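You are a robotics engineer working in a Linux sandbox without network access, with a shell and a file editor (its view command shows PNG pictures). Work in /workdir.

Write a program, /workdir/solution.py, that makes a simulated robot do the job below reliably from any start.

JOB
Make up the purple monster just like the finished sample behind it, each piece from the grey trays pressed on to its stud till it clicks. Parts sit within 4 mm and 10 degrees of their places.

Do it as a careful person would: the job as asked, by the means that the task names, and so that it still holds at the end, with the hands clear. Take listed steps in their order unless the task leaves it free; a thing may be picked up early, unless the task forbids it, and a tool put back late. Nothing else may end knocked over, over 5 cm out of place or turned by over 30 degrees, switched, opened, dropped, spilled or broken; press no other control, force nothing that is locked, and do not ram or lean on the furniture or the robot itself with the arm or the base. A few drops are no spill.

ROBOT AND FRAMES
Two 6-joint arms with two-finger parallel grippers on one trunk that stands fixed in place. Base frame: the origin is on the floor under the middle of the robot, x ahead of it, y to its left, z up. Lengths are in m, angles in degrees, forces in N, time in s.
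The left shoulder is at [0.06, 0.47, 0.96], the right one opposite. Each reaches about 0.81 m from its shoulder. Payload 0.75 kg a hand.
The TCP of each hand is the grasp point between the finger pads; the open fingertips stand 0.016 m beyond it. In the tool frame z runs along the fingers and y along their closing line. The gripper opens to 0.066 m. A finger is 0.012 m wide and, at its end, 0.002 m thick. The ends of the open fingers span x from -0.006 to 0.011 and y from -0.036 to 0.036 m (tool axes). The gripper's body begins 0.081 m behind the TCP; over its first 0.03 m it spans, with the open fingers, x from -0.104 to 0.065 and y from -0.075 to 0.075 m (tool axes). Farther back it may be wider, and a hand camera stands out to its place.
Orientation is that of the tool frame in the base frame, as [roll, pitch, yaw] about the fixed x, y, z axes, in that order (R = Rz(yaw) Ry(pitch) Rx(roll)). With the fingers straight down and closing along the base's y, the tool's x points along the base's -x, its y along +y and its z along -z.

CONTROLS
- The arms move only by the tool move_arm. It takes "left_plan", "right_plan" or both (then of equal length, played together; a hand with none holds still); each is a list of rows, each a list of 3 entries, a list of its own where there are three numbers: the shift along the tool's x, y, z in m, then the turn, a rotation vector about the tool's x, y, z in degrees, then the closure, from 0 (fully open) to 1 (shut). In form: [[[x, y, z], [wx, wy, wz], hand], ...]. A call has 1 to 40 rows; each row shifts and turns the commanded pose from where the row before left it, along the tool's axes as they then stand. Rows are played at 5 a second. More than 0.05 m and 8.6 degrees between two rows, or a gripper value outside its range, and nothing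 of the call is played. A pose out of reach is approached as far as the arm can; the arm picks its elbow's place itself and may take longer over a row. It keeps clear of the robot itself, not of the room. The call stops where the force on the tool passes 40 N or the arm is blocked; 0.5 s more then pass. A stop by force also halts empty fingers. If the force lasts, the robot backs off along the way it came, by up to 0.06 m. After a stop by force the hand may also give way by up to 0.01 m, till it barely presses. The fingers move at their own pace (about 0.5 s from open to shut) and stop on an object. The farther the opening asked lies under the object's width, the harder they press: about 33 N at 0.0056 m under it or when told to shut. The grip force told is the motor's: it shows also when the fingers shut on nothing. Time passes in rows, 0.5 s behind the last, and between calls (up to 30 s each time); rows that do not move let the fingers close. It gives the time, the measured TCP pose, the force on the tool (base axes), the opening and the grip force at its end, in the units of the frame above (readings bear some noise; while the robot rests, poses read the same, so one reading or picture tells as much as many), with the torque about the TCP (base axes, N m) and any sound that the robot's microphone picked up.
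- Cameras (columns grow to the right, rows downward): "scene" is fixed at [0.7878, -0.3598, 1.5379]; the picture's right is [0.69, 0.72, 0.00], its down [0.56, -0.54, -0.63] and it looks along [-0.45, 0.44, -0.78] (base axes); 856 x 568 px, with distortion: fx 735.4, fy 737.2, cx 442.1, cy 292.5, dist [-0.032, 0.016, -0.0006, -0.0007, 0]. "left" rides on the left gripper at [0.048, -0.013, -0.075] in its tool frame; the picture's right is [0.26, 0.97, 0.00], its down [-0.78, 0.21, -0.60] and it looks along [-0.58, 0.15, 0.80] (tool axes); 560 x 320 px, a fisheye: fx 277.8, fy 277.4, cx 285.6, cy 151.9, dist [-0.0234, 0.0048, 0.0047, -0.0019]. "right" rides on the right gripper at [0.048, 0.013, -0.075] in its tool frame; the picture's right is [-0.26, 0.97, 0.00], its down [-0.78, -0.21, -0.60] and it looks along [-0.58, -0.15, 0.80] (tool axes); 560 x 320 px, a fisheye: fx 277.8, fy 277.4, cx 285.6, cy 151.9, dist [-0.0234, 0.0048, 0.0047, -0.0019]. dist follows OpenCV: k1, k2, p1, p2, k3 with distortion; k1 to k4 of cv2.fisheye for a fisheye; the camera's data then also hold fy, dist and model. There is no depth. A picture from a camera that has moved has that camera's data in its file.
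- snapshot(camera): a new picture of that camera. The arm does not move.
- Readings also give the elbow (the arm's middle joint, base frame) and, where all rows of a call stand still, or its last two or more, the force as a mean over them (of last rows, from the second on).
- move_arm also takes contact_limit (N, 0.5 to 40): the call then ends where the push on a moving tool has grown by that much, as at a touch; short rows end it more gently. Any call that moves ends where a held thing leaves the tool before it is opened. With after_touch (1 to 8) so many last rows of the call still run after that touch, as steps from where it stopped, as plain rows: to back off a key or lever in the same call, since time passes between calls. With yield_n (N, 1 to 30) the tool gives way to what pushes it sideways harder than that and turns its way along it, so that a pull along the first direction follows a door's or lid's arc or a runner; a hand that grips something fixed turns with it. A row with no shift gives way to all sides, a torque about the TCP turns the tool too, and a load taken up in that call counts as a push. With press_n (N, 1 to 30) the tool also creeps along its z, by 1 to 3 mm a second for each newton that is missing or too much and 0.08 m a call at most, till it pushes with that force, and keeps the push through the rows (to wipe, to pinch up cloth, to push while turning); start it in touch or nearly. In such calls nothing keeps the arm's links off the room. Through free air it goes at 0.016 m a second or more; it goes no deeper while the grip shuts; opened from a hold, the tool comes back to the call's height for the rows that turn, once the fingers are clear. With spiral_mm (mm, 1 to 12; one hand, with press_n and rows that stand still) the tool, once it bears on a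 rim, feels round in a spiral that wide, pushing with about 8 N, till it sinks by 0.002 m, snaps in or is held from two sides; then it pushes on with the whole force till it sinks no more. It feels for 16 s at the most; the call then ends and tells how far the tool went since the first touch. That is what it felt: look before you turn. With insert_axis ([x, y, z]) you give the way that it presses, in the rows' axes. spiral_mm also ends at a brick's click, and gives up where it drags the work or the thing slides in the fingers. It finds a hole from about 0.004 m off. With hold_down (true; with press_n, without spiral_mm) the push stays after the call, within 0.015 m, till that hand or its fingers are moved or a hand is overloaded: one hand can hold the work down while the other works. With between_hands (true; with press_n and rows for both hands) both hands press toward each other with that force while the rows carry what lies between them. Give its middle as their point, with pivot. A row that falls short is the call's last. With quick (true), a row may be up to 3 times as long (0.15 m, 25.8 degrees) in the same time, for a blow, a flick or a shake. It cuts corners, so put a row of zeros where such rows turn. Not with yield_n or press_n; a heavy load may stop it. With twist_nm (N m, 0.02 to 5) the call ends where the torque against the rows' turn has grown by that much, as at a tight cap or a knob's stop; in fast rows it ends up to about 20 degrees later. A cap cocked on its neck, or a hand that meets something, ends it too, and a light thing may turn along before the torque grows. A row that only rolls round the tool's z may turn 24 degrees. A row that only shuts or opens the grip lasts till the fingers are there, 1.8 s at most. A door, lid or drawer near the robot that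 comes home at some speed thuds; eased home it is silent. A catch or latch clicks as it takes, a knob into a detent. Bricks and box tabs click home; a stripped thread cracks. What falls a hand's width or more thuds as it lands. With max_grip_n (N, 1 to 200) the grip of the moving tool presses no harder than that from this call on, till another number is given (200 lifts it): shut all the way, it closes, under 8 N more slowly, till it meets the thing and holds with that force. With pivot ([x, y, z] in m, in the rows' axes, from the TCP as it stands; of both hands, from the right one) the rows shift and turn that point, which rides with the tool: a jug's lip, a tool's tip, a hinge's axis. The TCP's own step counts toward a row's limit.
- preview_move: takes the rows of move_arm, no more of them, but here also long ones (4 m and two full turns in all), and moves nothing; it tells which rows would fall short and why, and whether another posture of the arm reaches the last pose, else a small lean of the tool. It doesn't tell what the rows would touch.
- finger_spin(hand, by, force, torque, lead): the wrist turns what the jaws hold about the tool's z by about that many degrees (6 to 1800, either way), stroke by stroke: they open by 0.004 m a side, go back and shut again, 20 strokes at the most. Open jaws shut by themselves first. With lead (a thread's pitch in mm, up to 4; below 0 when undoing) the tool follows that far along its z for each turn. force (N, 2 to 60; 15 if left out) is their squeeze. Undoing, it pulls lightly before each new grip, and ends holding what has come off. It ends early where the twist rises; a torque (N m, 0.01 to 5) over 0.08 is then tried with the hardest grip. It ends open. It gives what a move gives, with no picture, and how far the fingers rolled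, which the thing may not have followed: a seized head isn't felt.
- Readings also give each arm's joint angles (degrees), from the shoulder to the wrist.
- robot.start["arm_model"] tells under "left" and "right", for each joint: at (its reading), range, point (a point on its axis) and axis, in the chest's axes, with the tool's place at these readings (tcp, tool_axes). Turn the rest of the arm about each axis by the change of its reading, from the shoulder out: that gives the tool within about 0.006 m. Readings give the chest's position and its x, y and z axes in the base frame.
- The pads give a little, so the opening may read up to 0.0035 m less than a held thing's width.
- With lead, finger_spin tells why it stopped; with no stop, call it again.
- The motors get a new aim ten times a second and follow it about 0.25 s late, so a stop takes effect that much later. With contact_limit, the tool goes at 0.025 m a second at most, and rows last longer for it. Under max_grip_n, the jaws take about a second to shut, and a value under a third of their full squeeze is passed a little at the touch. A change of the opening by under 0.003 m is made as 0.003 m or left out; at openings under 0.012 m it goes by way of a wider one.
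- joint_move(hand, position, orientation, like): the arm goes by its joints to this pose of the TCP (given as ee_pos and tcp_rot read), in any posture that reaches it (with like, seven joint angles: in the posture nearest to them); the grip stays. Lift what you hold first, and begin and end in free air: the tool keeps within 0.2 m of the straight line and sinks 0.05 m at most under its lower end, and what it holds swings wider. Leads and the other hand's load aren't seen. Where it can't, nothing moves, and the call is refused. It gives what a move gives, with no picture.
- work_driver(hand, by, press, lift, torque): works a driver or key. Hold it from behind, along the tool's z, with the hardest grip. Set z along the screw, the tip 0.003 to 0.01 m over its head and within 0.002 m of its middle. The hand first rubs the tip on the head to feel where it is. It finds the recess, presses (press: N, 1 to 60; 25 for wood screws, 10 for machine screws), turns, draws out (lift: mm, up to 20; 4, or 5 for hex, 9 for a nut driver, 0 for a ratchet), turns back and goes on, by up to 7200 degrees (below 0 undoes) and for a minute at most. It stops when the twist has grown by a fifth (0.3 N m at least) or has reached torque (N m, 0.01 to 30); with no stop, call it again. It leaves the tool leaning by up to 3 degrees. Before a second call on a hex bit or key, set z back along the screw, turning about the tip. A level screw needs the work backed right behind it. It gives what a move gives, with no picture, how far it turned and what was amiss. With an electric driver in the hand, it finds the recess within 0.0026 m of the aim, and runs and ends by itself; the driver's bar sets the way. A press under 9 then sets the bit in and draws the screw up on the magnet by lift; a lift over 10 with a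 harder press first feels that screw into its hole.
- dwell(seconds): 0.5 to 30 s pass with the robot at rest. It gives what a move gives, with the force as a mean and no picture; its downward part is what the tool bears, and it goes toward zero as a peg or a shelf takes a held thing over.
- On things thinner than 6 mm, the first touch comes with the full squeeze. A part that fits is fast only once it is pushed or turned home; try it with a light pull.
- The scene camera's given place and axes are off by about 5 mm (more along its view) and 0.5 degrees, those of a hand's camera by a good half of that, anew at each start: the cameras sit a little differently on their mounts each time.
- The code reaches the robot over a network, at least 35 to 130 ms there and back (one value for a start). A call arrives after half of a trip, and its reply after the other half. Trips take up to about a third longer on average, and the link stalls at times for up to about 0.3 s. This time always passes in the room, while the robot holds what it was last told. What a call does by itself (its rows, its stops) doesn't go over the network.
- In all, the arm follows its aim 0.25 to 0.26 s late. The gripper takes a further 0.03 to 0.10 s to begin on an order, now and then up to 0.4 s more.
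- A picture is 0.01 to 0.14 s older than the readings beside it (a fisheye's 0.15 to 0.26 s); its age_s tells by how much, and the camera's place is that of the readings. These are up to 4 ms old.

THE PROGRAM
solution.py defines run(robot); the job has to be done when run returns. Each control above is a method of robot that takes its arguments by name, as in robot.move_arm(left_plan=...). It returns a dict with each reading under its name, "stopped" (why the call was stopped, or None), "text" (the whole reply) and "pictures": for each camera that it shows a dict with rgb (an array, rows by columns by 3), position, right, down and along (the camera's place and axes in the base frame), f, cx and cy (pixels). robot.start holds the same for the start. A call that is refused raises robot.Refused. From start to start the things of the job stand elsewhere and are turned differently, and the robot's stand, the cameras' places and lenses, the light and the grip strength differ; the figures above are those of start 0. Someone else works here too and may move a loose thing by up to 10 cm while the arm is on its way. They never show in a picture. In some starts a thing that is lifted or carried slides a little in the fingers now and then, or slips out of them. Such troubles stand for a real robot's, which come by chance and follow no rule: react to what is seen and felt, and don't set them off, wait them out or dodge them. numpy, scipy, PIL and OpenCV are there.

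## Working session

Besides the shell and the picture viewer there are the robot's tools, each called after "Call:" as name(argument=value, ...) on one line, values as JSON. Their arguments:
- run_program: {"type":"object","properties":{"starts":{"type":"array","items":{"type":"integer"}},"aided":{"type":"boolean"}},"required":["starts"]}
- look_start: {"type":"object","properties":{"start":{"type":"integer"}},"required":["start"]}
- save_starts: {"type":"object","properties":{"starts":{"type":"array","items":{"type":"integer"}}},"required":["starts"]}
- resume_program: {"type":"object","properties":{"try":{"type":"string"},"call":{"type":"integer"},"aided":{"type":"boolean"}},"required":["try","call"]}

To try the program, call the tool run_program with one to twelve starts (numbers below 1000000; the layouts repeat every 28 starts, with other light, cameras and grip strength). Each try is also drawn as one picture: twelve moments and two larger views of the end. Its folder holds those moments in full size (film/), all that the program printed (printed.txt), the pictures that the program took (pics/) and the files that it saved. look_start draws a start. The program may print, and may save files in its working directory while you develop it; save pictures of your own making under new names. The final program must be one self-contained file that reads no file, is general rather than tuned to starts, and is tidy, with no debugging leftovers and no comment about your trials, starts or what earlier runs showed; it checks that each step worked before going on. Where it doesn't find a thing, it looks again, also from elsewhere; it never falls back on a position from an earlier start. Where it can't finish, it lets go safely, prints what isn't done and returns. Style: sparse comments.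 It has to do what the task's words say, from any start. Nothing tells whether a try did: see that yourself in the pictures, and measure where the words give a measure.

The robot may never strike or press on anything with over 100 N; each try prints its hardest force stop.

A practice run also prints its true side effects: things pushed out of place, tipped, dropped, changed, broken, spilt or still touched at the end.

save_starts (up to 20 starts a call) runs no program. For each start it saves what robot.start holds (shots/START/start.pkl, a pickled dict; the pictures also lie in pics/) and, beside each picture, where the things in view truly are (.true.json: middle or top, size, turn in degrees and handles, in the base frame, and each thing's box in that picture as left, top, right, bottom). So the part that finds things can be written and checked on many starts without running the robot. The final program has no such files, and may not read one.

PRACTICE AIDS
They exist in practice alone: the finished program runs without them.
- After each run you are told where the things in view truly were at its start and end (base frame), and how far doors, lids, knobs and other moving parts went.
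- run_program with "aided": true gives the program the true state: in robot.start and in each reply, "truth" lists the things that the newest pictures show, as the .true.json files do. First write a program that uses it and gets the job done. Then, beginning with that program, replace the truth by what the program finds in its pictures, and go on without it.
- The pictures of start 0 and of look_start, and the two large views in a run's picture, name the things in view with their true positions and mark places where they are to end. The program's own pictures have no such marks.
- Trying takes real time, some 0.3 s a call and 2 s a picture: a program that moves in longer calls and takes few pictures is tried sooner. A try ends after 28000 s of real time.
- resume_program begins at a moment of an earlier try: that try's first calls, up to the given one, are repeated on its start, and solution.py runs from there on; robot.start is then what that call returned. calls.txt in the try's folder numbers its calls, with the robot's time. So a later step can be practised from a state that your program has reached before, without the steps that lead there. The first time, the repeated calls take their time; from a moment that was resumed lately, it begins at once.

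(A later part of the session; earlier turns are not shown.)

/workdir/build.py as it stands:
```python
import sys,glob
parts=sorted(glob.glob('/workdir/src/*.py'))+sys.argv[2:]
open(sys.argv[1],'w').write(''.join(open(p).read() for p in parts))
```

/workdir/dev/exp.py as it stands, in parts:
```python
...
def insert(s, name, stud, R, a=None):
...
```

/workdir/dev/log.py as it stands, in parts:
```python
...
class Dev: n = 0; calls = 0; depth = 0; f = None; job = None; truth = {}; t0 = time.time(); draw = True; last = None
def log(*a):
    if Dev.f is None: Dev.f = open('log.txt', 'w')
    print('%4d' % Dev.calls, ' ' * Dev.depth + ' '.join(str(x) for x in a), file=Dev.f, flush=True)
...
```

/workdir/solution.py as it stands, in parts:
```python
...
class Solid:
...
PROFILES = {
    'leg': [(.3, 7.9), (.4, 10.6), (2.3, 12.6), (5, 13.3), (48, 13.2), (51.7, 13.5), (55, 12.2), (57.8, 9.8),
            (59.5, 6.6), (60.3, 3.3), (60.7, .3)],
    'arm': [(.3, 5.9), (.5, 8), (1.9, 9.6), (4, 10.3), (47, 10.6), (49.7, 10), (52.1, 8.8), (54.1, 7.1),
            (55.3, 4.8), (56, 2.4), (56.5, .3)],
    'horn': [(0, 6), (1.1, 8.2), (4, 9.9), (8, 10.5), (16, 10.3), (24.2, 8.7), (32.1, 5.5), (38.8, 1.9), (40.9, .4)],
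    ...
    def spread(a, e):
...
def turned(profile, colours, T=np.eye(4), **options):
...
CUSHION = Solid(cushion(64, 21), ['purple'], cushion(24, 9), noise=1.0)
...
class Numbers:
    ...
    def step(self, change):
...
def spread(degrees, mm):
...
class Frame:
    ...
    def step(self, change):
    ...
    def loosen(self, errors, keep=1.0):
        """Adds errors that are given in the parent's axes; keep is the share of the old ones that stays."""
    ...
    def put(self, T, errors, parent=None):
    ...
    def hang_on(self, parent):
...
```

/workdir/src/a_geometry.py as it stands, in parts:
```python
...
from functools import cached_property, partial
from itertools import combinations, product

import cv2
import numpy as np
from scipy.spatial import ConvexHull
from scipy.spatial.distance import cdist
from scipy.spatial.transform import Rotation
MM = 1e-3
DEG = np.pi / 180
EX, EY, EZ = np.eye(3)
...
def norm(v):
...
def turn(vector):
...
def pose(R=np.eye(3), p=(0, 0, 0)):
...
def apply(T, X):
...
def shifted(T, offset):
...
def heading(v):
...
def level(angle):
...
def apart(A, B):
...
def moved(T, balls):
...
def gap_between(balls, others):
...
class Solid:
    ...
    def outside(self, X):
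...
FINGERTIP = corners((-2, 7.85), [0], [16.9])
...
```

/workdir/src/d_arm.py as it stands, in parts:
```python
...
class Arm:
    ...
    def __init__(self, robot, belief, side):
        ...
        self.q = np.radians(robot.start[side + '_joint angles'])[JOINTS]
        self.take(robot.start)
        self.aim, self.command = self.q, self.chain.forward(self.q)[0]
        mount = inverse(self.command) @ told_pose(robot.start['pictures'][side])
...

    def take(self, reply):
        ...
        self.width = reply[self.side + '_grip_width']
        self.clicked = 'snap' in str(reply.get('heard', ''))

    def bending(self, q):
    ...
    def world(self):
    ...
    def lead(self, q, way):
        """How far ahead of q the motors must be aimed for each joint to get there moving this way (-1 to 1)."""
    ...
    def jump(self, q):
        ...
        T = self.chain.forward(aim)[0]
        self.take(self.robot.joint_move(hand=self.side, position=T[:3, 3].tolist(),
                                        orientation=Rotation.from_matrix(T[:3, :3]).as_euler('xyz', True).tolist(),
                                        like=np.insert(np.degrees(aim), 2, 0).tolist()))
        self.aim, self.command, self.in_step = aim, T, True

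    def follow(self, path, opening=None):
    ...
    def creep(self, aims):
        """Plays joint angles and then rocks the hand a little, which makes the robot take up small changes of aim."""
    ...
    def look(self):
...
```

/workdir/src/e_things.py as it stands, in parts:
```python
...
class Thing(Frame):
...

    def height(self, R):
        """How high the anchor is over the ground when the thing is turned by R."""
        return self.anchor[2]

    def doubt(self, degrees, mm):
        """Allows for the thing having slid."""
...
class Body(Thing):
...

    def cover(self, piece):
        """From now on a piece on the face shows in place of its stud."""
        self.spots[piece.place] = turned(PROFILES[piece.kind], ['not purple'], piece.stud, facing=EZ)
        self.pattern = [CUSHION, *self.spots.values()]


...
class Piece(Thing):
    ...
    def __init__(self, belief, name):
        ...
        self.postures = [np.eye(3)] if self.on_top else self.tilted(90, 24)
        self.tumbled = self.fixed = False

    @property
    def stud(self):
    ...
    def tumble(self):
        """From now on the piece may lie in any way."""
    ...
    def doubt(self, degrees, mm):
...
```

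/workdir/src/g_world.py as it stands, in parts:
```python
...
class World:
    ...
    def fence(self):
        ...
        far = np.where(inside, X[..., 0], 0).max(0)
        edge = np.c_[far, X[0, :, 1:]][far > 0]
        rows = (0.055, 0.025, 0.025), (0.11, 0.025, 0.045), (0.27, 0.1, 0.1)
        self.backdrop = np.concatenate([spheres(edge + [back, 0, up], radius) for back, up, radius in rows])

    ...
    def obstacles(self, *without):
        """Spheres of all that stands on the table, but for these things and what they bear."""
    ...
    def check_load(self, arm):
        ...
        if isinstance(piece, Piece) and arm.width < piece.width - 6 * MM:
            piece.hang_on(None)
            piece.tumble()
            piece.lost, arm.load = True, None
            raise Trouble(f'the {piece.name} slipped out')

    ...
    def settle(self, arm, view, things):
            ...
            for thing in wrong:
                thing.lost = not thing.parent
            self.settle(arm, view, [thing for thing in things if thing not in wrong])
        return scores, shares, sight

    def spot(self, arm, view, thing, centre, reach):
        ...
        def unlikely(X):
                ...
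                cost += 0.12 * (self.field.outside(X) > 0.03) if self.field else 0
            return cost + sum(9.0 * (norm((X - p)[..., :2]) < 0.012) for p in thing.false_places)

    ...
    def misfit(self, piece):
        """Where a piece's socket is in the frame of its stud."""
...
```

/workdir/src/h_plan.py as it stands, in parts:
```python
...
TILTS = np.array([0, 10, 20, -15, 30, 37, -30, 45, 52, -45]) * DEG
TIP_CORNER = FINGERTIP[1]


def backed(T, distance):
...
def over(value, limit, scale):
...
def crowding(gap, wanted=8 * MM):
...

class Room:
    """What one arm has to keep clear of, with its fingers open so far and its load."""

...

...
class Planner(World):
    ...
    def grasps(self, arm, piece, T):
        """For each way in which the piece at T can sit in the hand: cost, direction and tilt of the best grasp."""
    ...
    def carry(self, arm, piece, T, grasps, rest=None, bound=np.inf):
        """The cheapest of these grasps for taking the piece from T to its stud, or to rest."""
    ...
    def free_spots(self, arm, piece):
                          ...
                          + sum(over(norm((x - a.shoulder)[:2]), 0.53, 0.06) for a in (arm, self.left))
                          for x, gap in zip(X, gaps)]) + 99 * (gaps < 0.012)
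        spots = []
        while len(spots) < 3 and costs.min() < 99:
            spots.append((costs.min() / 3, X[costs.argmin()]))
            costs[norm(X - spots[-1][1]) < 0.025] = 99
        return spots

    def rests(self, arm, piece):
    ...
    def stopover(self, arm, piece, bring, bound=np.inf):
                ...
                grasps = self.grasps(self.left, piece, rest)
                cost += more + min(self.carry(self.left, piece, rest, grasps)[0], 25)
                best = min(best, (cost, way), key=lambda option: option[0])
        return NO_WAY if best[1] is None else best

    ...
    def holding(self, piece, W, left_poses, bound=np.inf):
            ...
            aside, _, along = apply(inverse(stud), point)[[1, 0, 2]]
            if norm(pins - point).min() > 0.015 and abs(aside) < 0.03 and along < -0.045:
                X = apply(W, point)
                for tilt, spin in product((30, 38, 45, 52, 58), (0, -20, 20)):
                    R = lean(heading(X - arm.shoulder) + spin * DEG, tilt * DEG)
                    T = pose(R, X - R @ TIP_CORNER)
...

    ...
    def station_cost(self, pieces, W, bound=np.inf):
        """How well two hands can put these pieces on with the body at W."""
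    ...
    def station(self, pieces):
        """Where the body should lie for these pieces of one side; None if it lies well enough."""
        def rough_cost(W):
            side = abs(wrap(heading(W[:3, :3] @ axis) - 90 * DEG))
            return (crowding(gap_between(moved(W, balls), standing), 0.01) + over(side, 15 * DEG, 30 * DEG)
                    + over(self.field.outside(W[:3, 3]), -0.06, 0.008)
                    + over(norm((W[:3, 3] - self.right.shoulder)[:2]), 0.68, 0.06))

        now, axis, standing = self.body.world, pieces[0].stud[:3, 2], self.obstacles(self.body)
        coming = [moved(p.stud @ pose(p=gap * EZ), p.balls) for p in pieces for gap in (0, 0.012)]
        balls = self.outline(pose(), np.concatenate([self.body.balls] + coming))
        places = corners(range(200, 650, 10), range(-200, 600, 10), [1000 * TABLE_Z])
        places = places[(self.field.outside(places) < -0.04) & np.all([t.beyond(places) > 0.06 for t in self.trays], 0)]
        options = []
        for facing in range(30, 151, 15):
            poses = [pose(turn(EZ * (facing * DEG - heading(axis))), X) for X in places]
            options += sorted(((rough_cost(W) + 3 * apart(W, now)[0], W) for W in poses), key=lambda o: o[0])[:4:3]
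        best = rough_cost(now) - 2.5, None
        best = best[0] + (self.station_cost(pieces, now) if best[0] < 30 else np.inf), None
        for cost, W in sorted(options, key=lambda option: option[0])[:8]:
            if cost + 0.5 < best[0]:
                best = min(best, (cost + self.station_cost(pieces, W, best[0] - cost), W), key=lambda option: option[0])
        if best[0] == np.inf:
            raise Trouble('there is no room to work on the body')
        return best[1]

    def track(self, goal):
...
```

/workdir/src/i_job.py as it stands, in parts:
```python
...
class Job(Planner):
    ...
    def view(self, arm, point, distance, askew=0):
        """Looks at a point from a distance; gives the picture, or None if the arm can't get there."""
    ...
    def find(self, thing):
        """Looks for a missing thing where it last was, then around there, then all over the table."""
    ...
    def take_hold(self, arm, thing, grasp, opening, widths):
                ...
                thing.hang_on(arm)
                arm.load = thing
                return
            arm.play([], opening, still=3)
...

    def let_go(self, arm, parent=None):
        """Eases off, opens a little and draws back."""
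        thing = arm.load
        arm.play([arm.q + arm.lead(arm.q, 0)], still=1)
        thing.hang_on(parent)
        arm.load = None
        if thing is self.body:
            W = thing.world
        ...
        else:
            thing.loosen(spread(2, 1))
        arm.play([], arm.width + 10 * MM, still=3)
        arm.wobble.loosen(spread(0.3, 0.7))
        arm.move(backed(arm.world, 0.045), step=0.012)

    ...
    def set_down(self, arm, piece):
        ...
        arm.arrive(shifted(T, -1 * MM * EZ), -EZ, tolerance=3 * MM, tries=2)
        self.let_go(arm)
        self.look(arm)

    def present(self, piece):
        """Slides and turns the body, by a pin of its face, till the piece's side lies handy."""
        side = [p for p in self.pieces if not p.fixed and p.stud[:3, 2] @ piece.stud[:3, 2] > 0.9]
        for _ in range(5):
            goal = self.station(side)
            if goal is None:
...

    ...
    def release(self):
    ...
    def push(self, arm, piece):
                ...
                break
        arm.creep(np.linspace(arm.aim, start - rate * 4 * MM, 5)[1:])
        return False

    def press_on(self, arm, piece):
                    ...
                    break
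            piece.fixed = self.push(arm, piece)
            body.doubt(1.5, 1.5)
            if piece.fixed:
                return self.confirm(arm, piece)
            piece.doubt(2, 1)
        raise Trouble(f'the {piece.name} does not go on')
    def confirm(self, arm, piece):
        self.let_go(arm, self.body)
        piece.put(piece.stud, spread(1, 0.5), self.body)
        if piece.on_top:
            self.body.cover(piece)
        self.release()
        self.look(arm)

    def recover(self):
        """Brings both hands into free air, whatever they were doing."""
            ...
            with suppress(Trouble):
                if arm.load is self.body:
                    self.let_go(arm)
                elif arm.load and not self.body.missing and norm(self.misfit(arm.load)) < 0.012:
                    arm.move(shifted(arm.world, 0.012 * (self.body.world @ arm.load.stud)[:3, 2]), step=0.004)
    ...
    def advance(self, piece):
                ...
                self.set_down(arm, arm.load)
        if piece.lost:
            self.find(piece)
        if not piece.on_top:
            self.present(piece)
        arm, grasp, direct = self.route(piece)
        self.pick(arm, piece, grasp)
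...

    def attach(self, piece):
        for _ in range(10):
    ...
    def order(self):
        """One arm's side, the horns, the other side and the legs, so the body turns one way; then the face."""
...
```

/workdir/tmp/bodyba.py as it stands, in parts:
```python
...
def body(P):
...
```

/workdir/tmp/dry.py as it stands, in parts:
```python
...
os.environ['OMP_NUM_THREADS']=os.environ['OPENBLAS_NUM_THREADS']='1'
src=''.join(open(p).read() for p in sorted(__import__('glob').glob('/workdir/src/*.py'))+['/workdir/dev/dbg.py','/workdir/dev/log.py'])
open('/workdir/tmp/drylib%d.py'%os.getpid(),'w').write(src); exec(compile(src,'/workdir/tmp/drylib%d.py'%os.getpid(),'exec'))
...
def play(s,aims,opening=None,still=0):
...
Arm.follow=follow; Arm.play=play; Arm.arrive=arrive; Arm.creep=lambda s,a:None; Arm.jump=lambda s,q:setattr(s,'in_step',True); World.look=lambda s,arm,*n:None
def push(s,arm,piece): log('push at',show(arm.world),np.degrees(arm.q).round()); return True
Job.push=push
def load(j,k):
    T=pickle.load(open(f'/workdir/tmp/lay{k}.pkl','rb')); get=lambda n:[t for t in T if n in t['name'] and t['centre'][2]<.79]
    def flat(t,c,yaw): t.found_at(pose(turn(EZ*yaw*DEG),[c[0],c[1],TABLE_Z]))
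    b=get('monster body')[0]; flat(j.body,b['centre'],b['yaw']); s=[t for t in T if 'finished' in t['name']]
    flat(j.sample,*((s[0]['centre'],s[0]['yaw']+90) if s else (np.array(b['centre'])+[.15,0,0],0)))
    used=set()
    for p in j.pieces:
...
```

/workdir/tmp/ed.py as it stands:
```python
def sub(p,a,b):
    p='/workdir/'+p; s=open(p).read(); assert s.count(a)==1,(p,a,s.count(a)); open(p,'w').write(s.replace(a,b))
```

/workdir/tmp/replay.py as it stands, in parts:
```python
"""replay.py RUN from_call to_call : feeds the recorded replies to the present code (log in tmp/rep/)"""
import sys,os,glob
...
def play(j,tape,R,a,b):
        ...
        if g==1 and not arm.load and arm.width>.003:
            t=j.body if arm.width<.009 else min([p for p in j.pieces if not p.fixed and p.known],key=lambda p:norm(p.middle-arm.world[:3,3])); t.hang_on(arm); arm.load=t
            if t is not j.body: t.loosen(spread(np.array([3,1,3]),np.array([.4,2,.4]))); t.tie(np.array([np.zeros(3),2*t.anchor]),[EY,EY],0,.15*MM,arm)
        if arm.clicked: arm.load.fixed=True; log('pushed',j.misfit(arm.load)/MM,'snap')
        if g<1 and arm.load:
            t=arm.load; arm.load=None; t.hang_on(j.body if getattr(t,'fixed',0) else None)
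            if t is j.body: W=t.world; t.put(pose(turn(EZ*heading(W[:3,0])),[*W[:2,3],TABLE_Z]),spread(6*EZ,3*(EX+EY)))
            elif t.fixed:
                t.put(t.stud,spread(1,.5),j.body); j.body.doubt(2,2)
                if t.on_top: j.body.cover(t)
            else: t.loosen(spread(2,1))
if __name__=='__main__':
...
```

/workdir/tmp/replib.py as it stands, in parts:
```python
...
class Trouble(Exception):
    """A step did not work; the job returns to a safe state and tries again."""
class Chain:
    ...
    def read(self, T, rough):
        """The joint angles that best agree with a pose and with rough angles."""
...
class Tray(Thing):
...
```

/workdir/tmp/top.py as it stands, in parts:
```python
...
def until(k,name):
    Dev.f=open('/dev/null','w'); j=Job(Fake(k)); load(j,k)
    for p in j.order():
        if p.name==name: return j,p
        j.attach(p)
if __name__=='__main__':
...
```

```bash
cd /workdir/tmp; python - <<'E'
from ed import sub
sub('src/g_world.py',"        edge = np.c_[far, X[0, :, 1:]][far > 0]\n","        edge = np.c_[maximum_filter1d(far, 5), X[0, :, 1:]][far > 0]\n")
sub('src/a_geometry.py',"from scipy.spatial import ConvexHull\n","from scipy.ndimage import maximum_filter1d\nfrom scipy.spatial import ConvexHull\n")
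sub('src/h_plan.py','''class Room:''','''def cheapest(costs, points, count):
    """The indices of the cheapest points that do not lie close together."""
    costs, chosen = np.array(costs), []
    while len(chosen) < count and np.isfinite(costs).any():
        chosen.append(costs.argmin())
        costs[norm(points - points[chosen[-1]]) < 0.022] = np.inf
    return chosen


class Room:''')
sub('src/h_plan.py','''                          for x, gap in zip(X, gaps)]) + 99 * (gaps < 0.012)
        spots = []
        while len(spots) < 3 and costs.min() < 99:
            spots.append((costs.min() / 3, X[costs.argmin()]))
            costs[norm(X - spots[-1][1]) < 0.025] = 99
        return spots
''','''                          for x, gap in zip(X, gaps)])
        return [(costs[k] / 3, X[k]) for k in cheapest(np.where(gaps > 0.012, costs, np.inf), X, 4)]
''')
sub('src/h_plan.py','''                cost += more + min(self.carry(self.left, piece, rest, grasps)[0], 25)
''','''                further = 15 * (1 + (arm is self.left)) + (grasps[0][0] if grasps else 60)
                cost += more + min(self.carry(self.left, piece, rest, grasps)[0], further)
''')
sub('src/h_plan.py','''            return (crowding(gap_between(moved(W, balls), standing), 0.01) + over(side, 15 * DEG, 30 * DEG)
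                    + over(self.field.outside(W[:3, 3]), -0.06, 0.008)
                    + over(norm((W[:3, 3] - self.right.shoulder)[:2]), 0.68, 0.06))

        now, axis, standing = self.body.world, pieces[0].stud[:3, 2], self.obstacles(self.body)
''','''            stretch = norm((apply(W, holds) - self.right.shoulder)[:, :2]).max()
            return (crowding(gap_between(moved(W, balls), standing), 0.01) + over(side, 15 * DEG, 30 * DEG)
                    + over(self.field.outside(W[:3, 3]), -0.055, 0.01)
                    + over(stretch, 0.65, 0.06) + over(stretch, 0.745, 0.01))

        now, axis, standing = self.body.world, pieces[0].stud[:3, 2], self.obstacles(self.body)
        holds = [apply(piece.stud, -0.1 * EZ) for piece in pieces]
''')
sub('src/h_plan.py','''        places = places[(self.field.outside(places) < -0.04) & np.all([t.beyond(places) > 0.06 for t in self.trays], 0)]
''','''        places = places[(self.field.outside(places) < -0.03) & np.all([t.beyond(places) > 0.06 for t in self.trays], 0)]
''')
sub('src/h_plan.py','''            options += sorted(((rough_cost(W) + 3 * apart(W, now)[0], W) for W in poses), key=lambda o: o[0])[:4:3]
''','''            costs = [rough_cost(W) + 3 * norm(W[:3, 3] - now[:3, 3]) for W in poses]
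            options += [(costs[k], poses[k]) for k in cheapest(costs, places, 5)]
''')
sub('src/h_plan.py','''        for cost, W in sorted(options, key=lambda option: option[0])[:8]:
            if cost + 0.5 < best[0]:
                best = min(best, (cost + self.station_cost(pieces, W, best[0] - cost), W), key=lambda option: option[0])
        if best[0] == np.inf:
            raise Trouble('there is no room to work on the body')
        return best[1]
''','''        for cost, W in sorted(options, key=first_item):
            if cost + 1 < best[0]:
                farther = shifted(W, 5 * MM * level(heading(W[:3, 3] - self.right.shoulder)))
                best = min(best, (cost + self.station_cost(pieces, farther, best[0] - cost), W), key=first_item)
        if best[0] < np.inf:
            return best[1]
        if len(pieces) == 1:
            raise Trouble('there is no room to work on the body')
        return self.station(pieces[:1])
''')
s=open('../src/h_plan.py').read()
for v in ('option','route','rest'): s=s.replace(f'key=lambda {v}: {v}[0]','key=first_item')
s=s.replace("TIP_CORNER = FINGERTIP[1]\n","TIP_CORNER = FINGERTIP[1]\nfirst_item = itemgetter(0)\n")
open('../src/h_plan.py','w').write(s)
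sub('src/a_geometry.py',"from itertools import combinations, product\n","from itertools import combinations, product\nfrom operator import itemgetter\n")
sub('src/i_job.py',"        side = [p for p in self.pieces if not p.fixed and p.stud[:3, 2] @ piece.stud[:3, 2] > 0.9]\n",
"        side = [p for p in self.pieces if p is not piece and not p.fixed and p.stud[:3, 2] @ piece.stud[:3, 2] > 0.9]\n")
sub('src/i_job.py',"goal = self.station(side)","goal = self.station([piece] + side)")
sub('src/h_plan.py',"            if norm(pins - point).min() > 0.015 and abs(aside) < 0.03 and along < -0.045:\n                X = apply(W, point)\n",
"            X = apply(W, point)\n            if norm(pins - point).min() > 0.015 and abs(aside) < 0.03 and along < -0.045 and self.field.outside(X) < 0:\n")
sub('tmp/dry.py',"Job.push=push\n","""Job.push=push
_lg=Job.let_go; rng=np.random.default_rng(0)
def let_go(s,arm,parent=None):
    t=arm.load; _lg(s,arm,parent)
    if t is s.body: t.T=t.T@pose(turn(EZ*rng.normal()*2.5*DEG),np.r_[rng.normal(size=2)*.002,0])
Job.let_go=let_go
""")
E
(timeout 570 python dry.py 1 11 5 3 7 > dryA.log 2>&1 &) ; timeout 570 python dry.py 12 2 24 25 26 27 > dryB.log 2>&1; cat dryA.log dryB.log | cut -c1-300
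```

```text
1 left over [] drags 6 relays 3 right 0 24s {}
11 left over [] drags 6 relays 7 right 1 42s {}
5 left over [] drags 4 relays 2 right 5 50s {}
3 left over [] drags 4 relays 2 right 0 42s {}
7 left over [] drags 4 relays 5 right 0 30s {}
12 left over [] drags 5 relays 5 right 0 29s {}
2 left over [] drags 6 relays 3 right 2 73s {}
24 left over [] drags 5 relays 4 right 1 56s {}
25 left over [] drags 4 relays 8 right 0 65s {}
26 left over [] drags 4 relays 4 right 1 38s {}
27 left over [] drags 4 relays 4 right 1 47s {}
```

```bash
cd /workdir/tmp; python - <<'E'
from ed import sub
sub('src/d_arm.py',"        self.clicked = 'snap' in str(reply.get('heard', ''))\n","        self.clicked |= 'snap' in str(reply.get('heard', ''))\n")
sub('src/d_arm.py',"        self.take(robot.start)\n","        self.clicked = False\n        self.take(robot.start)\n")
sub('src/d_arm.py','''        self.take(self.robot.joint_move(hand=self.side, position=T[:3, 3].tolist(),
                                        orientation=Rotation.from_matrix(T[:3, :3]).as_euler('xyz', True).tolist(),
                                        like=np.insert(np.degrees(aim), 2, 0).tolist()))
        self.aim, self.command, self.in_step = aim, T, True
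''','''        with suppress(self.robot.Refused):
            self.take(self.robot.joint_move(hand=self.side, position=T[:3, 3].tolist(),
                                            orientation=Rotation.from_matrix(T[:3, :3]).as_euler('xyz', True).tolist(),
                                            like=np.insert(np.degrees(aim), 2, 0).tolist()))
            self.aim, self.command, self.in_step = aim, T, True
''')
sub('src/i_job.py',"                arm.load = thing\n","                arm.load, arm.clicked, thing.false_places = thing, False, []\n")
sub('src/i_job.py',"        arm.creep(np.linspace(arm.aim, start - rate * 4 * MM, 5)[1:])\n        return False\n","        arm.creep(np.linspace(arm.aim, start - rate * 4 * MM, 5)[1:])\n        return arm.clicked\n")
sub('src/i_job.py','''            piece.fixed = self.push(arm, piece)
            body.doubt(1.5, 1.5)
            if piece.fixed:
                return self.confirm(arm, piece)
''','''            clicked = self.push(arm, piece)
            body.doubt(1.5, 1.5)
            if clicked:
                return self.confirm(arm, piece)
''')
sub('src/i_job.py','''        self.let_go(arm, self.body)
        piece.put(piece.stud, spread(1, 0.5), self.body)
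        if piece.on_top:
            self.body.cover(piece)
        self.release()
        self.look(arm)
''','''        self.let_go(arm)
        self.release()
        self.look(arm)
''')
sub('src/i_job.py','''    def let_go(self, arm, parent=None):
        """Eases off, opens a little and draws back."""
        thing = arm.load
        arm.play([arm.q + arm.lead(arm.q, 0)], still=1)
        thing.hang_on(parent)
        arm.load = None
''','''    def let_go(self, arm):
        """Eases off, opens a little and draws back."""
        thing = arm.load
        arm.play([arm.q + arm.lead(arm.q, 0)], still=1)
        thing.hang_on(None)
        arm.load = None
''')
sub('src/i_job.py','''        else:
            thing.loosen(spread(2, 1))
''','''        elif arm.clicked:
            self.body.take_on(thing)
        else:
            thing.loosen(spread(2, 1))
''')
sub('src/e_things.py','''    def cover(self, piece):
        """From now on a piece on the face shows in place of its stud."""
        self.spots[piece.place] = turned(PROFILES[piece.kind], ['not purple'], piece.stud, facing=EZ)
        self.pattern = [CUSHION, *self.spots.values()]
''','''    def take_on(self, piece):
        """The piece is on its stud now; on the face it shows in the stud's place."""
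        piece.put(piece.stud, spread(1, 0.5), self)
        piece.lost = False
        if piece.on_top:
            self.spots[piece.place] = turned(PROFILES[piece.kind], ['not purple'], piece.stud, facing=EZ)
            self.pattern = [CUSHION, *self.spots.values()]
''')
sub('src/e_things.py',"        self.tumbled = self.fixed = False\n\n","        self.tumbled = False\n\n    @property\n    def fixed(self):\n        return isinstance(self.parent, Body)\n\n")
sub('src/e_things.py','''    def height(self, R):
        return ((self.anchor''','''    def drop(self):
        self.hang_on(None)
        self.tumble()
        self.lost = True

    def height(self, R):
        return ((self.anchor''')
sub('src/g_world.py','''            piece.hang_on(None)
            piece.tumble()
            piece.lost, arm.load = True, None
''','''            piece.drop()
            arm.load = None
''')
sub('src/g_world.py',"                thing.lost = not thing.parent\n","                thing.lost = not thing.parent\n                thing.false_places.append(thing.middle)\n")
sub('src/g_world.py',"sum(9.0 * (norm((X - p)[..., :2]) < 0.012) for p in thing.false_places)","sum(0.06 * (norm((X - p)[..., :2]) < 0.012) for p in thing.false_places[-4:])")
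sub('src/i_job.py','''                if arm.load is self.body:
                    self.let_go(arm)
''','''                if arm.load is self.body or (arm.load and arm.clicked):
                    self.let_go(arm)
''')
s=open('../src/i_job.py').read()
s=s[:s.index("    def attach(self, piece):")]+'''    def attempt(self, step, *arguments):
        """Runs a step and tells whether it went through; after trouble both hands are in free air."""
        try:
            step(*arguments)
        except Trouble as trouble:
            print(f'Trouble: {trouble}.')
            self.recover()
            return False
        return True

    def inspect(self):
        """Looks the monster over; a piece that does not show on its stud has to be found and put on again."""
        unseen = {piece for piece in self.pieces if piece.fixed}
        for distance, askew in (0.2, 0), (0.17, 50), (0.17, -50), (0.25, 0):
            if self.body.lost:
                self.find(self.body)
            if unseen and self.view(self.left, self.body.middle, distance, askew):
                unseen -= {piece for piece in self.seen & unseen if norm(self.misfit(piece)) < 3 * MM}
        for piece in unseen:
            piece.drop()

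    def sides(self):
        """One arm's side, the horns, the other side and the legs, so that the body turns one way."""
        def rank(piece):
            x, y, _ = piece.stud[:3, 2].round()
            return {(first, 0): 0, (0, 1): 1, (-first, 0): 2, (0, -1): 3}[x, y], piece.kind == 'ear'

        first = 1 if self.body.world[1, 0] > 0 else -1
        return sorted((piece for piece in self.pieces if not piece.on_top), key=rank)

    def put_on(self, pieces):
        for _ in range(3):
            for piece in pieces:
                for _ in range(7):
                    if not piece.fixed:
                        self.attempt(self.advance, piece)
            if self.attempt(self.inspect) and all(piece.fixed for piece in pieces):
                return

    def work(self):
        if any(self.attempt(self.survey) for _ in range(3)):
            self.put_on(self.sides())
            self.put_on([piece for piece in self.pieces if piece.on_top])

    def finish(self):
        """Puts down whatever is still held and takes both hands away."""
        self.recover()
        for arm in self.arms:
            for _ in range(2):
                if arm.load:
                    self.attempt(self.set_down, arm, arm.load)
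            any(self.attempt(self.park, arm) for _ in range(2))


def run(robot):
    job = Job(robot)
    try:
        job.work()
    finally:
        job.finish()
    left_over = [piece.name for piece in job.pieces if not piece.fixed]
    print('Not done: ' + ', '.join(left_over) if left_over else 'All pieces are on.')
'''
s=s.replace('''        if piece.lost:
            self.find(piece)
        if not piece.on_top:''','''        if piece.lost:
            self.find(piece)
        if norm(self.misfit(piece)) < 2 * MM and piece.world[:3, 2] @ (self.body.world @ piece.stud)[:3, 2] > 0.98:
            return self.body.take_on(piece)
        if not piece.on_top:''')
open('../src/i_job.py','w').write(s)
sub('dev/log.py',"    if Dev.f is None","    if Dev.f is None")
sub('tmp/dry.py',"def let_go(s,arm,parent=None):\n    t=arm.load; _lg(s,arm,parent)","def let_go(s,arm):\n    t=arm.load; _lg(s,arm)")
sub('tmp/dry.py',"np.degrees(arm.q).round()); return True","np.degrees(arm.q).round()); arm.clicked=True; return True")
sub('tmp/top.py',"j.order():\n        if p.name==name: return j,p\n        j.attach(p)","j.sides():\n        if p.name==name: return j,p\n        for _ in range(7):\n            if not p.fixed: j.attempt(j.advance,p)")
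s=open('replay.py').read()
s=s.replace("        if arm.clicked: arm.load.fixed=True; log('pushed',j.misfit(arm.load)/MM,'snap')\n","        if 'snap' in str(r.get('heard')): log('pushed',j.misfit(arm.load)/MM,'snap')\n")
s=s.replace("t.hang_on(arm); arm.load=t","t.hang_on(arm); arm.load=t; arm.clicked=False").replace("t.hang_on(j.body if getattr(t,'fixed',0) else None)","t.hang_on(None)")
s=s.replace("""            elif t.fixed:
                t.put(t.stud,spread(1,.5),j.body); j.body.doubt(2,2)
                if t.on_top: j.body.cover(t)
""","            elif arm.clicked: j.body.take_on(t); j.body.doubt(2,2)\n")
open('replay.py','w').write(s)
E
timeout 200 python dry.py 16; cd ..; python build.py solution.py dev/dbg.py dev/log.py
```

```text
16 left over [] drags 4 relays 0 right 0 21s {}
```

```bash
cd /workdir/tmp; python - <<'E'
from ed import sub
sub('src/e_things.py',"        piece.lost = False\n","        piece.lost, piece.has_clicked = False, True\n")
sub('src/e_things.py',"        self.tumbled = False\n","        self.tumbled = self.has_clicked = False\n")
sub('src/i_job.py',"        if norm(self.misfit(piece)) < 2 * MM and piece.world[:3, 2] @ (self.body.world @ piece.stud)[:3, 2] > 0.98:\n","        if piece.has_clicked and norm(self.misfit(piece)) < 4 * MM:\n")
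E
cd ..; python build.py solution.py dev/dbg.py dev/log.py
```

```text
(no output)
```

Call:
run_program(starts=[0,1,2,5,11,12], aided=true)

```text
start 0: the program ran to its end; ended at 1567 s after 738 calls; force stops 1, the hardest at 45 N; side effects: none; picture: runs/021_start0/film.png
truly, at the start (base frame, m): monster body middle [0.533, 0.247, 0.771], turned 7.0 degrees; monster big eye middle [0.491, -0.193, 0.766], turned -88.0 degrees; monster nose middle [0.489, -0.138, 0.762], turned -88.0 degrees; monster small eye middle [0.405, -0.026, 0.765], turned -88.0 degrees; monster belly button middle [0.407, -0.081, 0.76], turned -88.0 degrees; monster horn middle [0.533, 0.548, 0.765], turned 86.0 degrees; monster ear middle [0.485, -0.023, 0.766], turned -88.0 degrees; monster yellow-handed arm middle [0.451, 0.414, 0.764], turned -90.0 degrees; monster red-footed leg middle [0.454, 0.579, 0.767], turned -90.0 degrees; monster small eye middle [0.409, -0.136, 0.765], turned -88.0 degrees; monster belly button middle [0.411, -0.191, 0.76], turned -88.0 degrees; monster horn middle [0.533, 0.453, 0.765], turned 86.0 degrees; monster ear middle [0.487, -0.083, 0.766], turned -88.0 degrees; monster red-handed arm middle [0.452, 0.524, 0.764], turned -90.0 degrees; monster yellow-footed leg middle [0.453, 0.469, 0.767], turned -90.0 degrees; face tray middle [0.448, -0.11, 0.755], turned -88.0 degrees
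truly, at the end (base frame, m): monster body middle [0.43, 0.159, 0.771], turned 63.0 degrees; monster big eye middle [0.394, 0.177, 0.808], turned -45.0 degrees; monster nose middle [0.425, 0.161, 0.804], turned -52.0 degrees; monster small eye middle [0.388, 0.142, 0.807], turned -111.0 degrees; monster belly button middle [0.459, 0.122, 0.801], turned -89.0 degrees; monster horn middle [0.36, 0.223, 0.771], turned -117.0 degrees; monster ear middle [0.432, 0.239, 0.771], turned -27.0 degrees; monster yellow-handed arm middle [0.404, 0.073, 0.771], turned 153.0 degrees; monster red-footed leg middle [0.51, 0.089, 0.771], turned -117.0 degrees; monster small eye middle [0.42, 0.203, 0.807], turned -2.0 degrees; monster belly button middle [0.477, 0.156, 0.801], turned -100.0 degrees; monster horn middle [0.337, 0.179, 0.771], turned -117.0 degrees; monster ear middle [0.365, 0.111, 0.771], turned 153.0 degrees; monster red-handed arm middle [0.485, 0.229, 0.771], turned -27.0 degrees; monster yellow-footed leg middle [0.533, 0.134, 0.771], turned -117.0 degrees; limb tray middle [0.481, 0.494, 0.755], turned -90.0 degrees
Trouble: no hand can take the red-handed arm.
Trouble: no hand can take the red-handed arm.
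Trouble: no hand can take the red-handed arm.
Trouble: no hand can take the red-handed arm.
Trouble: no hand can take the red-handed arm.
Trouble: no hand can take the red-handed arm.
Trouble: no hand can take the red-handed arm.
Trouble: the left arm stopped: stopped in row 4 (right hand): the force on the tool passed its limit at 45 N (the readings are from after the stop); the commanded pose is now the measured one.
All pieces are on.

start 1: the program ran to its end; ended at 59 s after 30 calls; force stops 0; side effects: none; picture: runs/021_start1/film.png
truly, at the start (base frame, m): monster body middle [0.502, 0.247, 0.771], turned 84.0 degrees; monster big eye middle [0.5, -0.081, 0.766], turned -99.0 degrees; monster nose middle [0.508, -0.026, 0.762], turned -99.0 degrees; monster small eye middle [0.446, 0.099, 0.765], turned -99.0 degrees; monster belly button middle [0.438, 0.045, 0.76], turned -99.0 degrees; monster horn middle [0.507, 0.655, 0.765], turned 97.0 degrees; monster ear middle [0.525, 0.087, 0.766], turned -99.0 degrees; monster yellow-handed arm middle [0.453, 0.507, 0.764], turned -79.0 degrees; monster red-footed leg middle [0.423, 0.67, 0.767], turned -79.0 degrees; monster small eye middle [0.43, -0.009, 0.765], turned -99.0 degrees; monster belly button middle [0.422, -0.064, 0.76], turned -99.0 degrees; monster horn middle [0.526, 0.562, 0.765], turned 97.0 degrees; monster ear middle [0.516, 0.028, 0.766], turned -99.0 degrees; monster red-handed arm middle [0.432, 0.615, 0.764], turned -79.0 degrees; monster yellow-footed leg middle [0.445, 0.562, 0.767], turned -79.0 degrees; face tray middle [0.473, 0.009, 0.755], turned -99.0 degrees
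truly, at the end (base frame, m): monster body middle [0.502, 0.247, 0.771], turned 84.0 degrees; monster big eye middle [0.5, -0.081, 0.766], turned -99.0 degrees; monster nose middle [0.508, -0.026, 0.762], turned -99.0 degrees; monster small eye middle [0.446, 0.099, 0.765], turned -99.0 degrees; monster belly button middle [0.438, 0.045, 0.76], turned -99.0 degrees; monster horn middle [0.507, 0.655, 0.765], turned 97.0 degrees; monster ear middle [0.525, 0.087, 0.766], turned -99.0 degrees; monster yellow-handed arm middle [0.453, 0.507, 0.764], turned -79.0 degrees; monster red-footed leg middle [0.423, 0.67, 0.767], turned -79.0 degrees; monster small eye middle [0.43, -0.009, 0.765], turned -99.0 degrees; monster belly button middle [0.422, -0.064, 0.76], turned -99.0 degrees; monster horn middle [0.526, 0.562, 0.765], turned 97.0 degrees; monster ear middle [0.516, 0.028, 0.766], turned -99.0 degrees; monster red-handed arm middle [0.432, 0.615, 0.764], turned -79.0 degrees; monster yellow-footed leg middle [0.445, 0.562, 0.767], turned -79.0 degrees; limb tray middle [0.467, 0.591, 0.755], turned -79.0 degrees
Trouble: the left arm does not reach.
Trouble: the left arm does not reach.
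Trouble: the left arm does not reach.
Not done: yellow-handed arm, red-handed arm, red-footed leg, yellow-footed leg, first horn, second horn, first ear, second ear, blue button, orange button, nose, big eye, first small eye, second small eye

start 2: the program ran to its end; ended at 1352 s after 617 calls; force stops 0; side effects: none; picture: runs/021_start2/film.png
truly, at the start (base frame, m): monster body middle [0.407, 0.205, 0.771], turned -41.0 degrees; monster big eye middle [0.355, -0.193, 0.766], turned -81.0 degrees; monster nose middle [0.346, -0.138, 0.762], turned -81.0 degrees; monster small eye middle [0.249, -0.038, 0.765], turned -81.0 degrees; monster belly button middle [0.258, -0.092, 0.76], turned -81.0 degrees; monster horn middle [0.384, 0.614, 0.765], turned 81.0 degrees; monster ear middle [0.328, -0.025, 0.766], turned -81.0 degrees; monster yellow-handed arm middle [0.292, 0.487, 0.764], turned -95.0 degrees; monster red-footed leg middle [0.307, 0.651, 0.767], turned -95.0 degrees; monster small eye middle [0.267, -0.146, 0.765], turned -81.0 degrees; monster belly button middle [0.276, -0.201, 0.76], turned -81.0 degrees; monster horn middle [0.376, 0.519, 0.765], turned 81.0 degrees; monster ear middle [0.338, -0.084, 0.766], turned -81.0 degrees; monster red-handed arm middle [0.3, 0.596, 0.764], turned -95.0 degrees; monster yellow-footed leg middle [0.298, 0.541, 0.767], turned -95.0 degrees; face tray middle [0.302, -0.115, 0.755], turned -81.0 degrees
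truly, at the end (base frame, m): monster body middle [0.373, 0.142, 0.771], turned -159.0 degrees; monster big eye middle [0.388, 0.104, 0.808], turned -63.0 degrees; monster nose middle [0.375, 0.136, 0.804], turned -53.0 degrees; monster small eye middle [0.416, 0.126, 0.807], turned -165.0 degrees; monster belly button middle [0.375, 0.188, 0.801], turned 7.0 degrees; monster horn middle [0.384, 0.047, 0.771], turned -158.0 degrees; monster ear middle [0.319, 0.082, 0.771], turned 111.0 degrees; monster yellow-handed arm middle [0.449, 0.189, 0.771], turned -69.0 degrees; monster red-footed leg middle [0.359, 0.246, 0.771], turned 21.0 degrees; monster small eye middle [0.353, 0.102, 0.807], turned -13.0 degrees; monster belly button middle [0.34, 0.174, 0.801], turned -48.0 degrees; monster horn middle [0.43, 0.065, 0.771], turned 21.0 degrees; monster ear middle [0.454, 0.135, 0.771], turned -69.0 degrees; monster red-handed arm middle [0.286, 0.125, 0.771], turned 111.0 degrees; monster yellow-footed leg middle [0.312, 0.228, 0.771], turned 21.0 degrees; limb tray middle [0.327, 0.564, 0.755], turned -95.0 degrees
All pieces are on.

start 5: the program ran to its end; ended at 59 s after 30 calls; force stops 0; side effects: none; picture: runs/021_start5/film.png
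truly, at the start (base frame, m): monster body middle [0.533, 0.153, 0.771], turned -152.0 degrees; monster big eye middle [0.533, -0.255, 0.766], turned -86.0 degrees; monster nose middle [0.529, -0.201, 0.762], turned -86.0 degrees; monster small eye middle [0.44, -0.092, 0.765], turned -86.0 degrees; monster belly button middle [0.445, -0.147, 0.76], turned -86.0 degrees; monster horn middle [0.54, 0.57, 0.765], turned 91.0 degrees; monster ear middle [0.52, -0.086, 0.766], turned -86.0 degrees; monster yellow-handed arm middle [0.472, 0.429, 0.764], turned -85.0 degrees; monster red-footed leg middle [0.458, 0.593, 0.767], turned -85.0 degrees; monster small eye middle [0.449, -0.202, 0.765], turned -86.0 degrees; monster belly button middle [0.453, -0.257, 0.76], turned -86.0 degrees; monster horn middle [0.549, 0.476, 0.765], turned 91.0 degrees; monster ear middle [0.525, -0.146, 0.766], turned -86.0 degrees; monster red-handed arm middle [0.462, 0.538, 0.764], turned -85.0 degrees; monster yellow-footed leg middle [0.469, 0.484, 0.767], turned -85.0 degrees; face tray middle [0.487, -0.174, 0.755], turned -86.0 degrees
truly, at the end (base frame, m): monster body middle [0.533, 0.153, 0.771], turned -152.0 degrees; monster big eye middle [0.533, -0.255, 0.766], turned -86.0 degrees; monster nose middle [0.529, -0.201, 0.762], turned -86.0 degrees; monster small eye middle [0.44, -0.092, 0.765], turned -86.0 degrees; monster belly button middle [0.445, -0.147, 0.76], turned -86.0 degrees; monster horn middle [0.54, 0.57, 0.765], turned 91.0 degrees; monster ear middle [0.52, -0.086, 0.766], turned -86.0 degrees; monster yellow-handed arm middle [0.472, 0.429, 0.764], turned -85.0 degrees; monster red-footed leg middle [0.458, 0.593, 0.767], turned -85.0 degrees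; monster small eye middle [0.449, -0.202, 0.765], turned -86.0 degrees; monster belly button middle [0.453, -0.257, 0.76], turned -86.0 degrees; monster horn middle [0.549, 0.476, 0.765], turned 91.0 degrees; monster ear middle [0.525, -0.146, 0.766], turned -86.0 degrees; monster red-handed arm middle [0.462, 0.538, 0.764], turned -85.0 degrees; monster yellow-footed leg middle [0.469, 0.484, 0.767], turned -85.0 degrees; limb tray middle [0.494, 0.511, 0.755], turned -85.0 degrees
Trouble: the left arm does not reach.
Trouble: the left arm does not reach.
Trouble: the left arm does not reach.
Not done: yellow-handed arm, red-handed arm, red-footed leg, yellow-footed leg, first horn, second horn, first ear, second ear, blue button, orange button, nose, big eye, first small eye, second small eye

start 11: the program ran to its end; ended at 59 s after 30 calls; force stops 0; side effects: none; picture: runs/021_start11/film.png
truly, at the start (base frame, m): monster body middle [0.49, 0.168, 0.771], turned 170.0 degrees; monster big eye middle [0.545, -0.173, 0.766], turned -89.0 degrees; monster nose middle [0.544, -0.118, 0.762], turned -89.0 degrees; monster small eye middle [0.463, -0.004, 0.765], turned -89.0 degrees; monster belly button middle [0.464, -0.059, 0.76], turned -89.0 degrees; monster horn middle [0.589, 0.52, 0.765], turned 82.0 degrees; monster ear middle [0.543, -0.003, 0.766], turned -89.0 degrees; monster yellow-handed arm middle [0.499, 0.392, 0.764], turned -94.0 degrees; monster red-footed leg middle [0.512, 0.556, 0.767], turned -94.0 degrees; monster small eye middle [0.464, -0.114, 0.765], turned -89.0 degrees; monster belly button middle [0.465, -0.169, 0.76], turned -89.0 degrees; monster horn middle [0.583, 0.426, 0.765], turned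 82.0 degrees; monster ear middle [0.544, -0.063, 0.766], turned -89.0 degrees; monster red-handed arm middle [0.506, 0.502, 0.764], turned -94.0 degrees; monster yellow-footed leg middle [0.504, 0.447, 0.767], turned -94.0 degrees; face tray middle [0.504, -0.089, 0.755], turned -89.0 degrees
truly, at the end (base frame, m): monster body middle [0.49, 0.168, 0.771], turned 170.0 degrees; monster big eye middle [0.545, -0.173, 0.766], turned -89.0 degrees; monster nose middle [0.544, -0.118, 0.762], turned -89.0 degrees; monster small eye middle [0.463, -0.004, 0.765], turned -89.0 degrees; monster belly button middle [0.464, -0.059, 0.76], turned -89.0 degrees; monster horn middle [0.589, 0.52, 0.765], turned 82.0 degrees; monster ear middle [0.543, -0.003, 0.766], turned -89.0 degrees; monster yellow-handed arm middle [0.499, 0.392, 0.764], turned -94.0 degrees; monster red-footed leg middle [0.512, 0.556, 0.767], turned -94.0 degrees; monster small eye middle [0.464, -0.114, 0.765], turned -89.0 degrees; monster belly button middle [0.465, -0.169, 0.76], turned -89.0 degrees; monster horn middle [0.583, 0.426, 0.765], turned 82.0 degrees; monster ear middle [0.544, -0.063, 0.766], turned -89.0 degrees; monster red-handed arm middle [0.506, 0.502, 0.764], turned -94.0 degrees; monster yellow-footed leg middle [0.504, 0.447, 0.767], turned -94.0 degrees; limb tray middle [0.534, 0.47, 0.755], turned -94.0 degrees
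Trouble: the left arm does not reach.
Trouble: the left arm does not reach.
Trouble: the left arm does not reach.
Not done: yellow-handed arm, red-handed arm, red-footed leg, yellow-footed leg, first horn, second horn, first ear, second ear, blue button, orange button, nose, big eye, first small eye, second small eye

start 12: the program ran to its end; ended at 60 s after 30 calls; force stops 0; side effects: none; picture: runs/021_start12/film.png
truly, at the start (base frame, m): monster body middle [0.494, 0.3, 0.771], turned -83.0 degrees; monster big eye middle [0.522, -0.126, 0.766], turned -95.0 degrees; monster nose middle [0.527, -0.071, 0.762], turned -95.0 degrees; monster small eye middle [0.458, 0.05, 0.765], turned -95.0 degrees; monster belly button middle [0.453, -0.004, 0.76], turned -95.0 degrees; monster horn middle [0.569, 0.61, 0.765], turned 81.0 degrees; monster ear middle [0.537, 0.043, 0.766], turned -95.0 degrees; monster yellow-handed arm middle [0.476, 0.484, 0.764], turned -95.0 degrees; monster red-footed leg middle [0.493, 0.648, 0.767], turned -95.0 degrees; monster small eye middle [0.448, -0.059, 0.765], turned -95.0 degrees; monster belly button middle [0.443, -0.114, 0.76], turned -95.0 degrees; monster horn middle [0.561, 0.516, 0.765], turned 81.0 degrees; monster ear middle [0.532, -0.017, 0.766], turned -95.0 degrees; monster red-handed arm middle [0.486, 0.594, 0.764], turned -95.0 degrees; monster yellow-footed leg middle [0.483, 0.539, 0.767], turned -95.0 degrees; face tray middle [0.49, -0.038, 0.755], turned -95.0 degrees
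truly, at the end (base frame, m): monster body middle [0.494, 0.3, 0.771], turned -83.0 degrees; monster big eye middle [0.522, -0.126, 0.766], turned -95.0 degrees; monster nose middle [0.527, -0.071, 0.762], turned -95.0 degrees; monster small eye middle [0.458, 0.05, 0.765], turned -95.0 degrees; monster belly button middle [0.453, -0.004, 0.76], turned -95.0 degrees; monster horn middle [0.569, 0.61, 0.765], turned 81.0 degrees; monster ear middle [0.537, 0.043, 0.766], turned -95.0 degrees; monster yellow-handed arm middle [0.476, 0.484, 0.764], turned -95.0 degrees; monster red-footed leg middle [0.493, 0.648, 0.767], turned -95.0 degrees; monster small eye middle [0.448, -0.059, 0.765], turned -95.0 degrees; monster belly button middle [0.443, -0.114, 0.76], turned -95.0 degrees; monster horn middle [0.561, 0.516, 0.765], turned 81.0 degrees; monster ear middle [0.532, -0.017, 0.766], turned -95.0 degrees; monster red-handed arm middle [0.486, 0.594, 0.764], turned -95.0 degrees; monster yellow-footed leg middle [0.483, 0.539, 0.767], turned -95.0 degrees; limb tray middle [0.513, 0.561, 0.755], turned -95.0 degrees
Trouble: the left arm does not reach.
Trouble: the left arm does not reach.
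Trouble: the left arm does not reach.
Not done: yellow-handed arm, red-handed arm, red-footed leg, yellow-footed leg, first horn, second horn, first ear, second ear, blue button, orange button, nose, big eye, first small eye, second small eye
```

```bash
cd /workdir; python tmp/sm.py 021_start0 | cut -c1-200;  python tmp/sm.py 021_start2 | cut -c1-200; for k in 1 5 11 12; do grep -m5 'locate\|found' runs/021_start$k/log.txt | cut -c1-70; done; cd runs; python - <<'E'
import cv2,numpy as np
ims=[cv2.resize(cv2.imread(f'021_start{k}/v00{n}.jpg'),(560,320)) for k in (1,5,11,12) for n in (1,2,3)]
cv2.imwrite('../tmp/z.png',np.vstack([np.hstack(ims[i:i+3]) for i in range(0,12,3)]))
E
```

```text
== 021_start0
26 red-handed arm: drag !!no hand can take the red-handed arm(41)
43 red-handed arm: !!no hand can take the red-handed arm(43)
45 red-handed arm: !!no hand can take the red-handed arm(45)
47 red-handed arm: !!no hand can take the red-handed arm(47)
49 red-handed arm: !!no hand can take the red-handed arm(49)
51 red-handed arm: !!no hand can take the red-handed arm(51)
53 red-handed arm: !!no hand can take the red-handed arm(53)
55 second ear: Rpick15 down
75 second ear: Lpick20 |3.1 2.1 0.8 0.5 -0.4 -1.6 -2.4 -3.8S 
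111 first horn: drag Lpick31 |3.4 1.2 1.0 0.7 0.5 -0.1 -0.3 -1.6S 
162 second horn: Lpick39 |2.5 1.5 1.0 0.6 0.3 0.3 -0.2 -1.6S 
199 yellow-handed arm: drag Lpick50 |6.2 2.6 2.2 2.0 1.7 1.1 0.0S 
246 first ear: Rpick58 down
267 first ear: Lpick63 down
289 first ear: Lpick68 |5.8 5.5 1.1 0.7 0.3 -0.5 -1.9S 
328 red-footed leg: drag Lpick79 |4.2 2.8 2.6 2.3 2.2 2.0 1.6  STOPPED stopped in row 4 (right hand): the force on the tool(377) !!the left arm stopped: stopped in row 4 (right hand): the force on the
385 yellow-footed leg: Lpick86 J J |3.8 2.1 1.9 1.7 1.5 1.2 0.9 0.6 -0.4S 
424 inspect:
431 red-handed arm: drag Lpick100 |6.8 2.4 2.0 1.6 1.0 0.4 -0.1 -1.9S 
479 inspect:
486 blue button: Lpick111 |5.5 1.1 0.9 0.8 0.1S 
515 orange button: Rpick118 down
534 orange button: Lpick123 |7.2 6.6 1.8 1.0 -0.4S 
563 nose: Rpick130 down
582 nose: Lpick135 |2.7 1.2 0.8 -0.2S 
611 big eye: Rpick142 down
629 big eye: Lpick147 |2.6 1.1 0.9 -0.2S 
657 first small eye: Lpick154 |1.8 1.0 0.7 -0.1S 
682 second small eye: Rpick161 down
701 second small eye: Lpick166 |3.6 0.8 0.4 -0.4S 
729 inspect:
738 END real 1304 cpu 136:
== 021_start2
24 yellow-handed arm: drag LOST13[second small eye] Lpick14 |3.8 2.8 2.7 2.5 2.4 1.5S 
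74 first ear: Rpick22 LOST22[second ear] down
93 first ear: Lpick27 |3.9 2.3 1.5 1.2 1.1 0.3S 
129 first horn: drag Lpick38 |4.3 1.1 0.9 0.6 0.6 0.3 -0.7S 
179 second horn: Lpick46 |4.5 1.1 1.0 0.9 0.7 0.5 0.4 -0.5S 
216 red-handed arm: drag LOST54[first small eye] LOST55[orange button] Lpick57 |2.8 2.8 2.6 2.4 2.3 1.1S 
263 second ear: Lpick65 |5.6 1.8 1.5 0.6 -0.5 -1.6 -3.2S 
298 red-footed leg: drag LOST75[first small eye] Lpick76 |3.7 2.5 2.1 1.6 -0.1S 
348 yellow-footed leg: Lpick85 |3.6 1.9 1.5 0.9 0.5 -0.8S 
382 inspect:
387 blue button: Lpick95 |3.3 1.1 0.2S 
410 orange button: FIND orange button Rpick103 down
431 orange button: Lpick108 |1.9 0.9S 
455 nose: Rpick115 down
475 nose: Lpick120 LOST123[first small eye] |2.3 1.1 0.8 -0.1S 
500 big eye: Rpick127 down
520 big eye: Lpick132 |5.0 1.6 1.4 0.5S 
552 first small eye: FIND first small eye Lpick141 |4.3 2.6 1.5S 
582 second small eye: Lpick148 |1.9 1.2 1.0 0.2S 
610 inspect:
617 END real 1149 cpu 127:
   5    locate body 1.16 [507. 232. 794.] [0. 0. 1.]
   5    found: body 0.97 [0.97 0.78]
   5    locate sample 0.51 [680.74 262.72 831.05] [0. 0. 1.]
   7    locate sample 0.51 [683.56 257.08 831.05] [0. 0. 1.]
   9    locate sample 0.52 [680.58 254.33 831.05] [0. 0. 1.]
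   5    locate body 0.65 [492. 160. 794.] [0. 0. 1.]
   7    locate body 0.85 [498. 157. 794.] [0. 0. 1.]
   7    found: body 0.94 [0.94 0.82]
   7    locate sample 0.54 [710.33 156.98 831.05] [0. 0. 1.]
  13    locate sample 0.52 [716.32 173.42 831.05] [0. 0. 1.]
   5    locate body 1.11 [516. 187. 794.] [0. 0. 1.]
   5    found: body 0.97 [0.97 0.78]
   5    locate sample 0.52 [685.65 193.85 831.05] [0. 0. 1.]
   7    locate sample 0.52 [675.8  154.06 831.05] [0. 0. 1.]
  13    locate sample 0.50 [675.83 157.76 831.05] [0. 0. 1.]
   5    locate body 1.07 [477. 307. 794.] [0. 0. 1.]
   5    found: body 0.97 [0.97 0.84]
   5    locate sample 0.52 [725.55 288.64 831.05] [0. 0. 1.]
   7    locate sample 0.53 [734.45 275.95 831.05] [0. 0. 1.]
   9    locate sample 0.53 [732.64 280.4  831.05] [0. 0. 1.]
```

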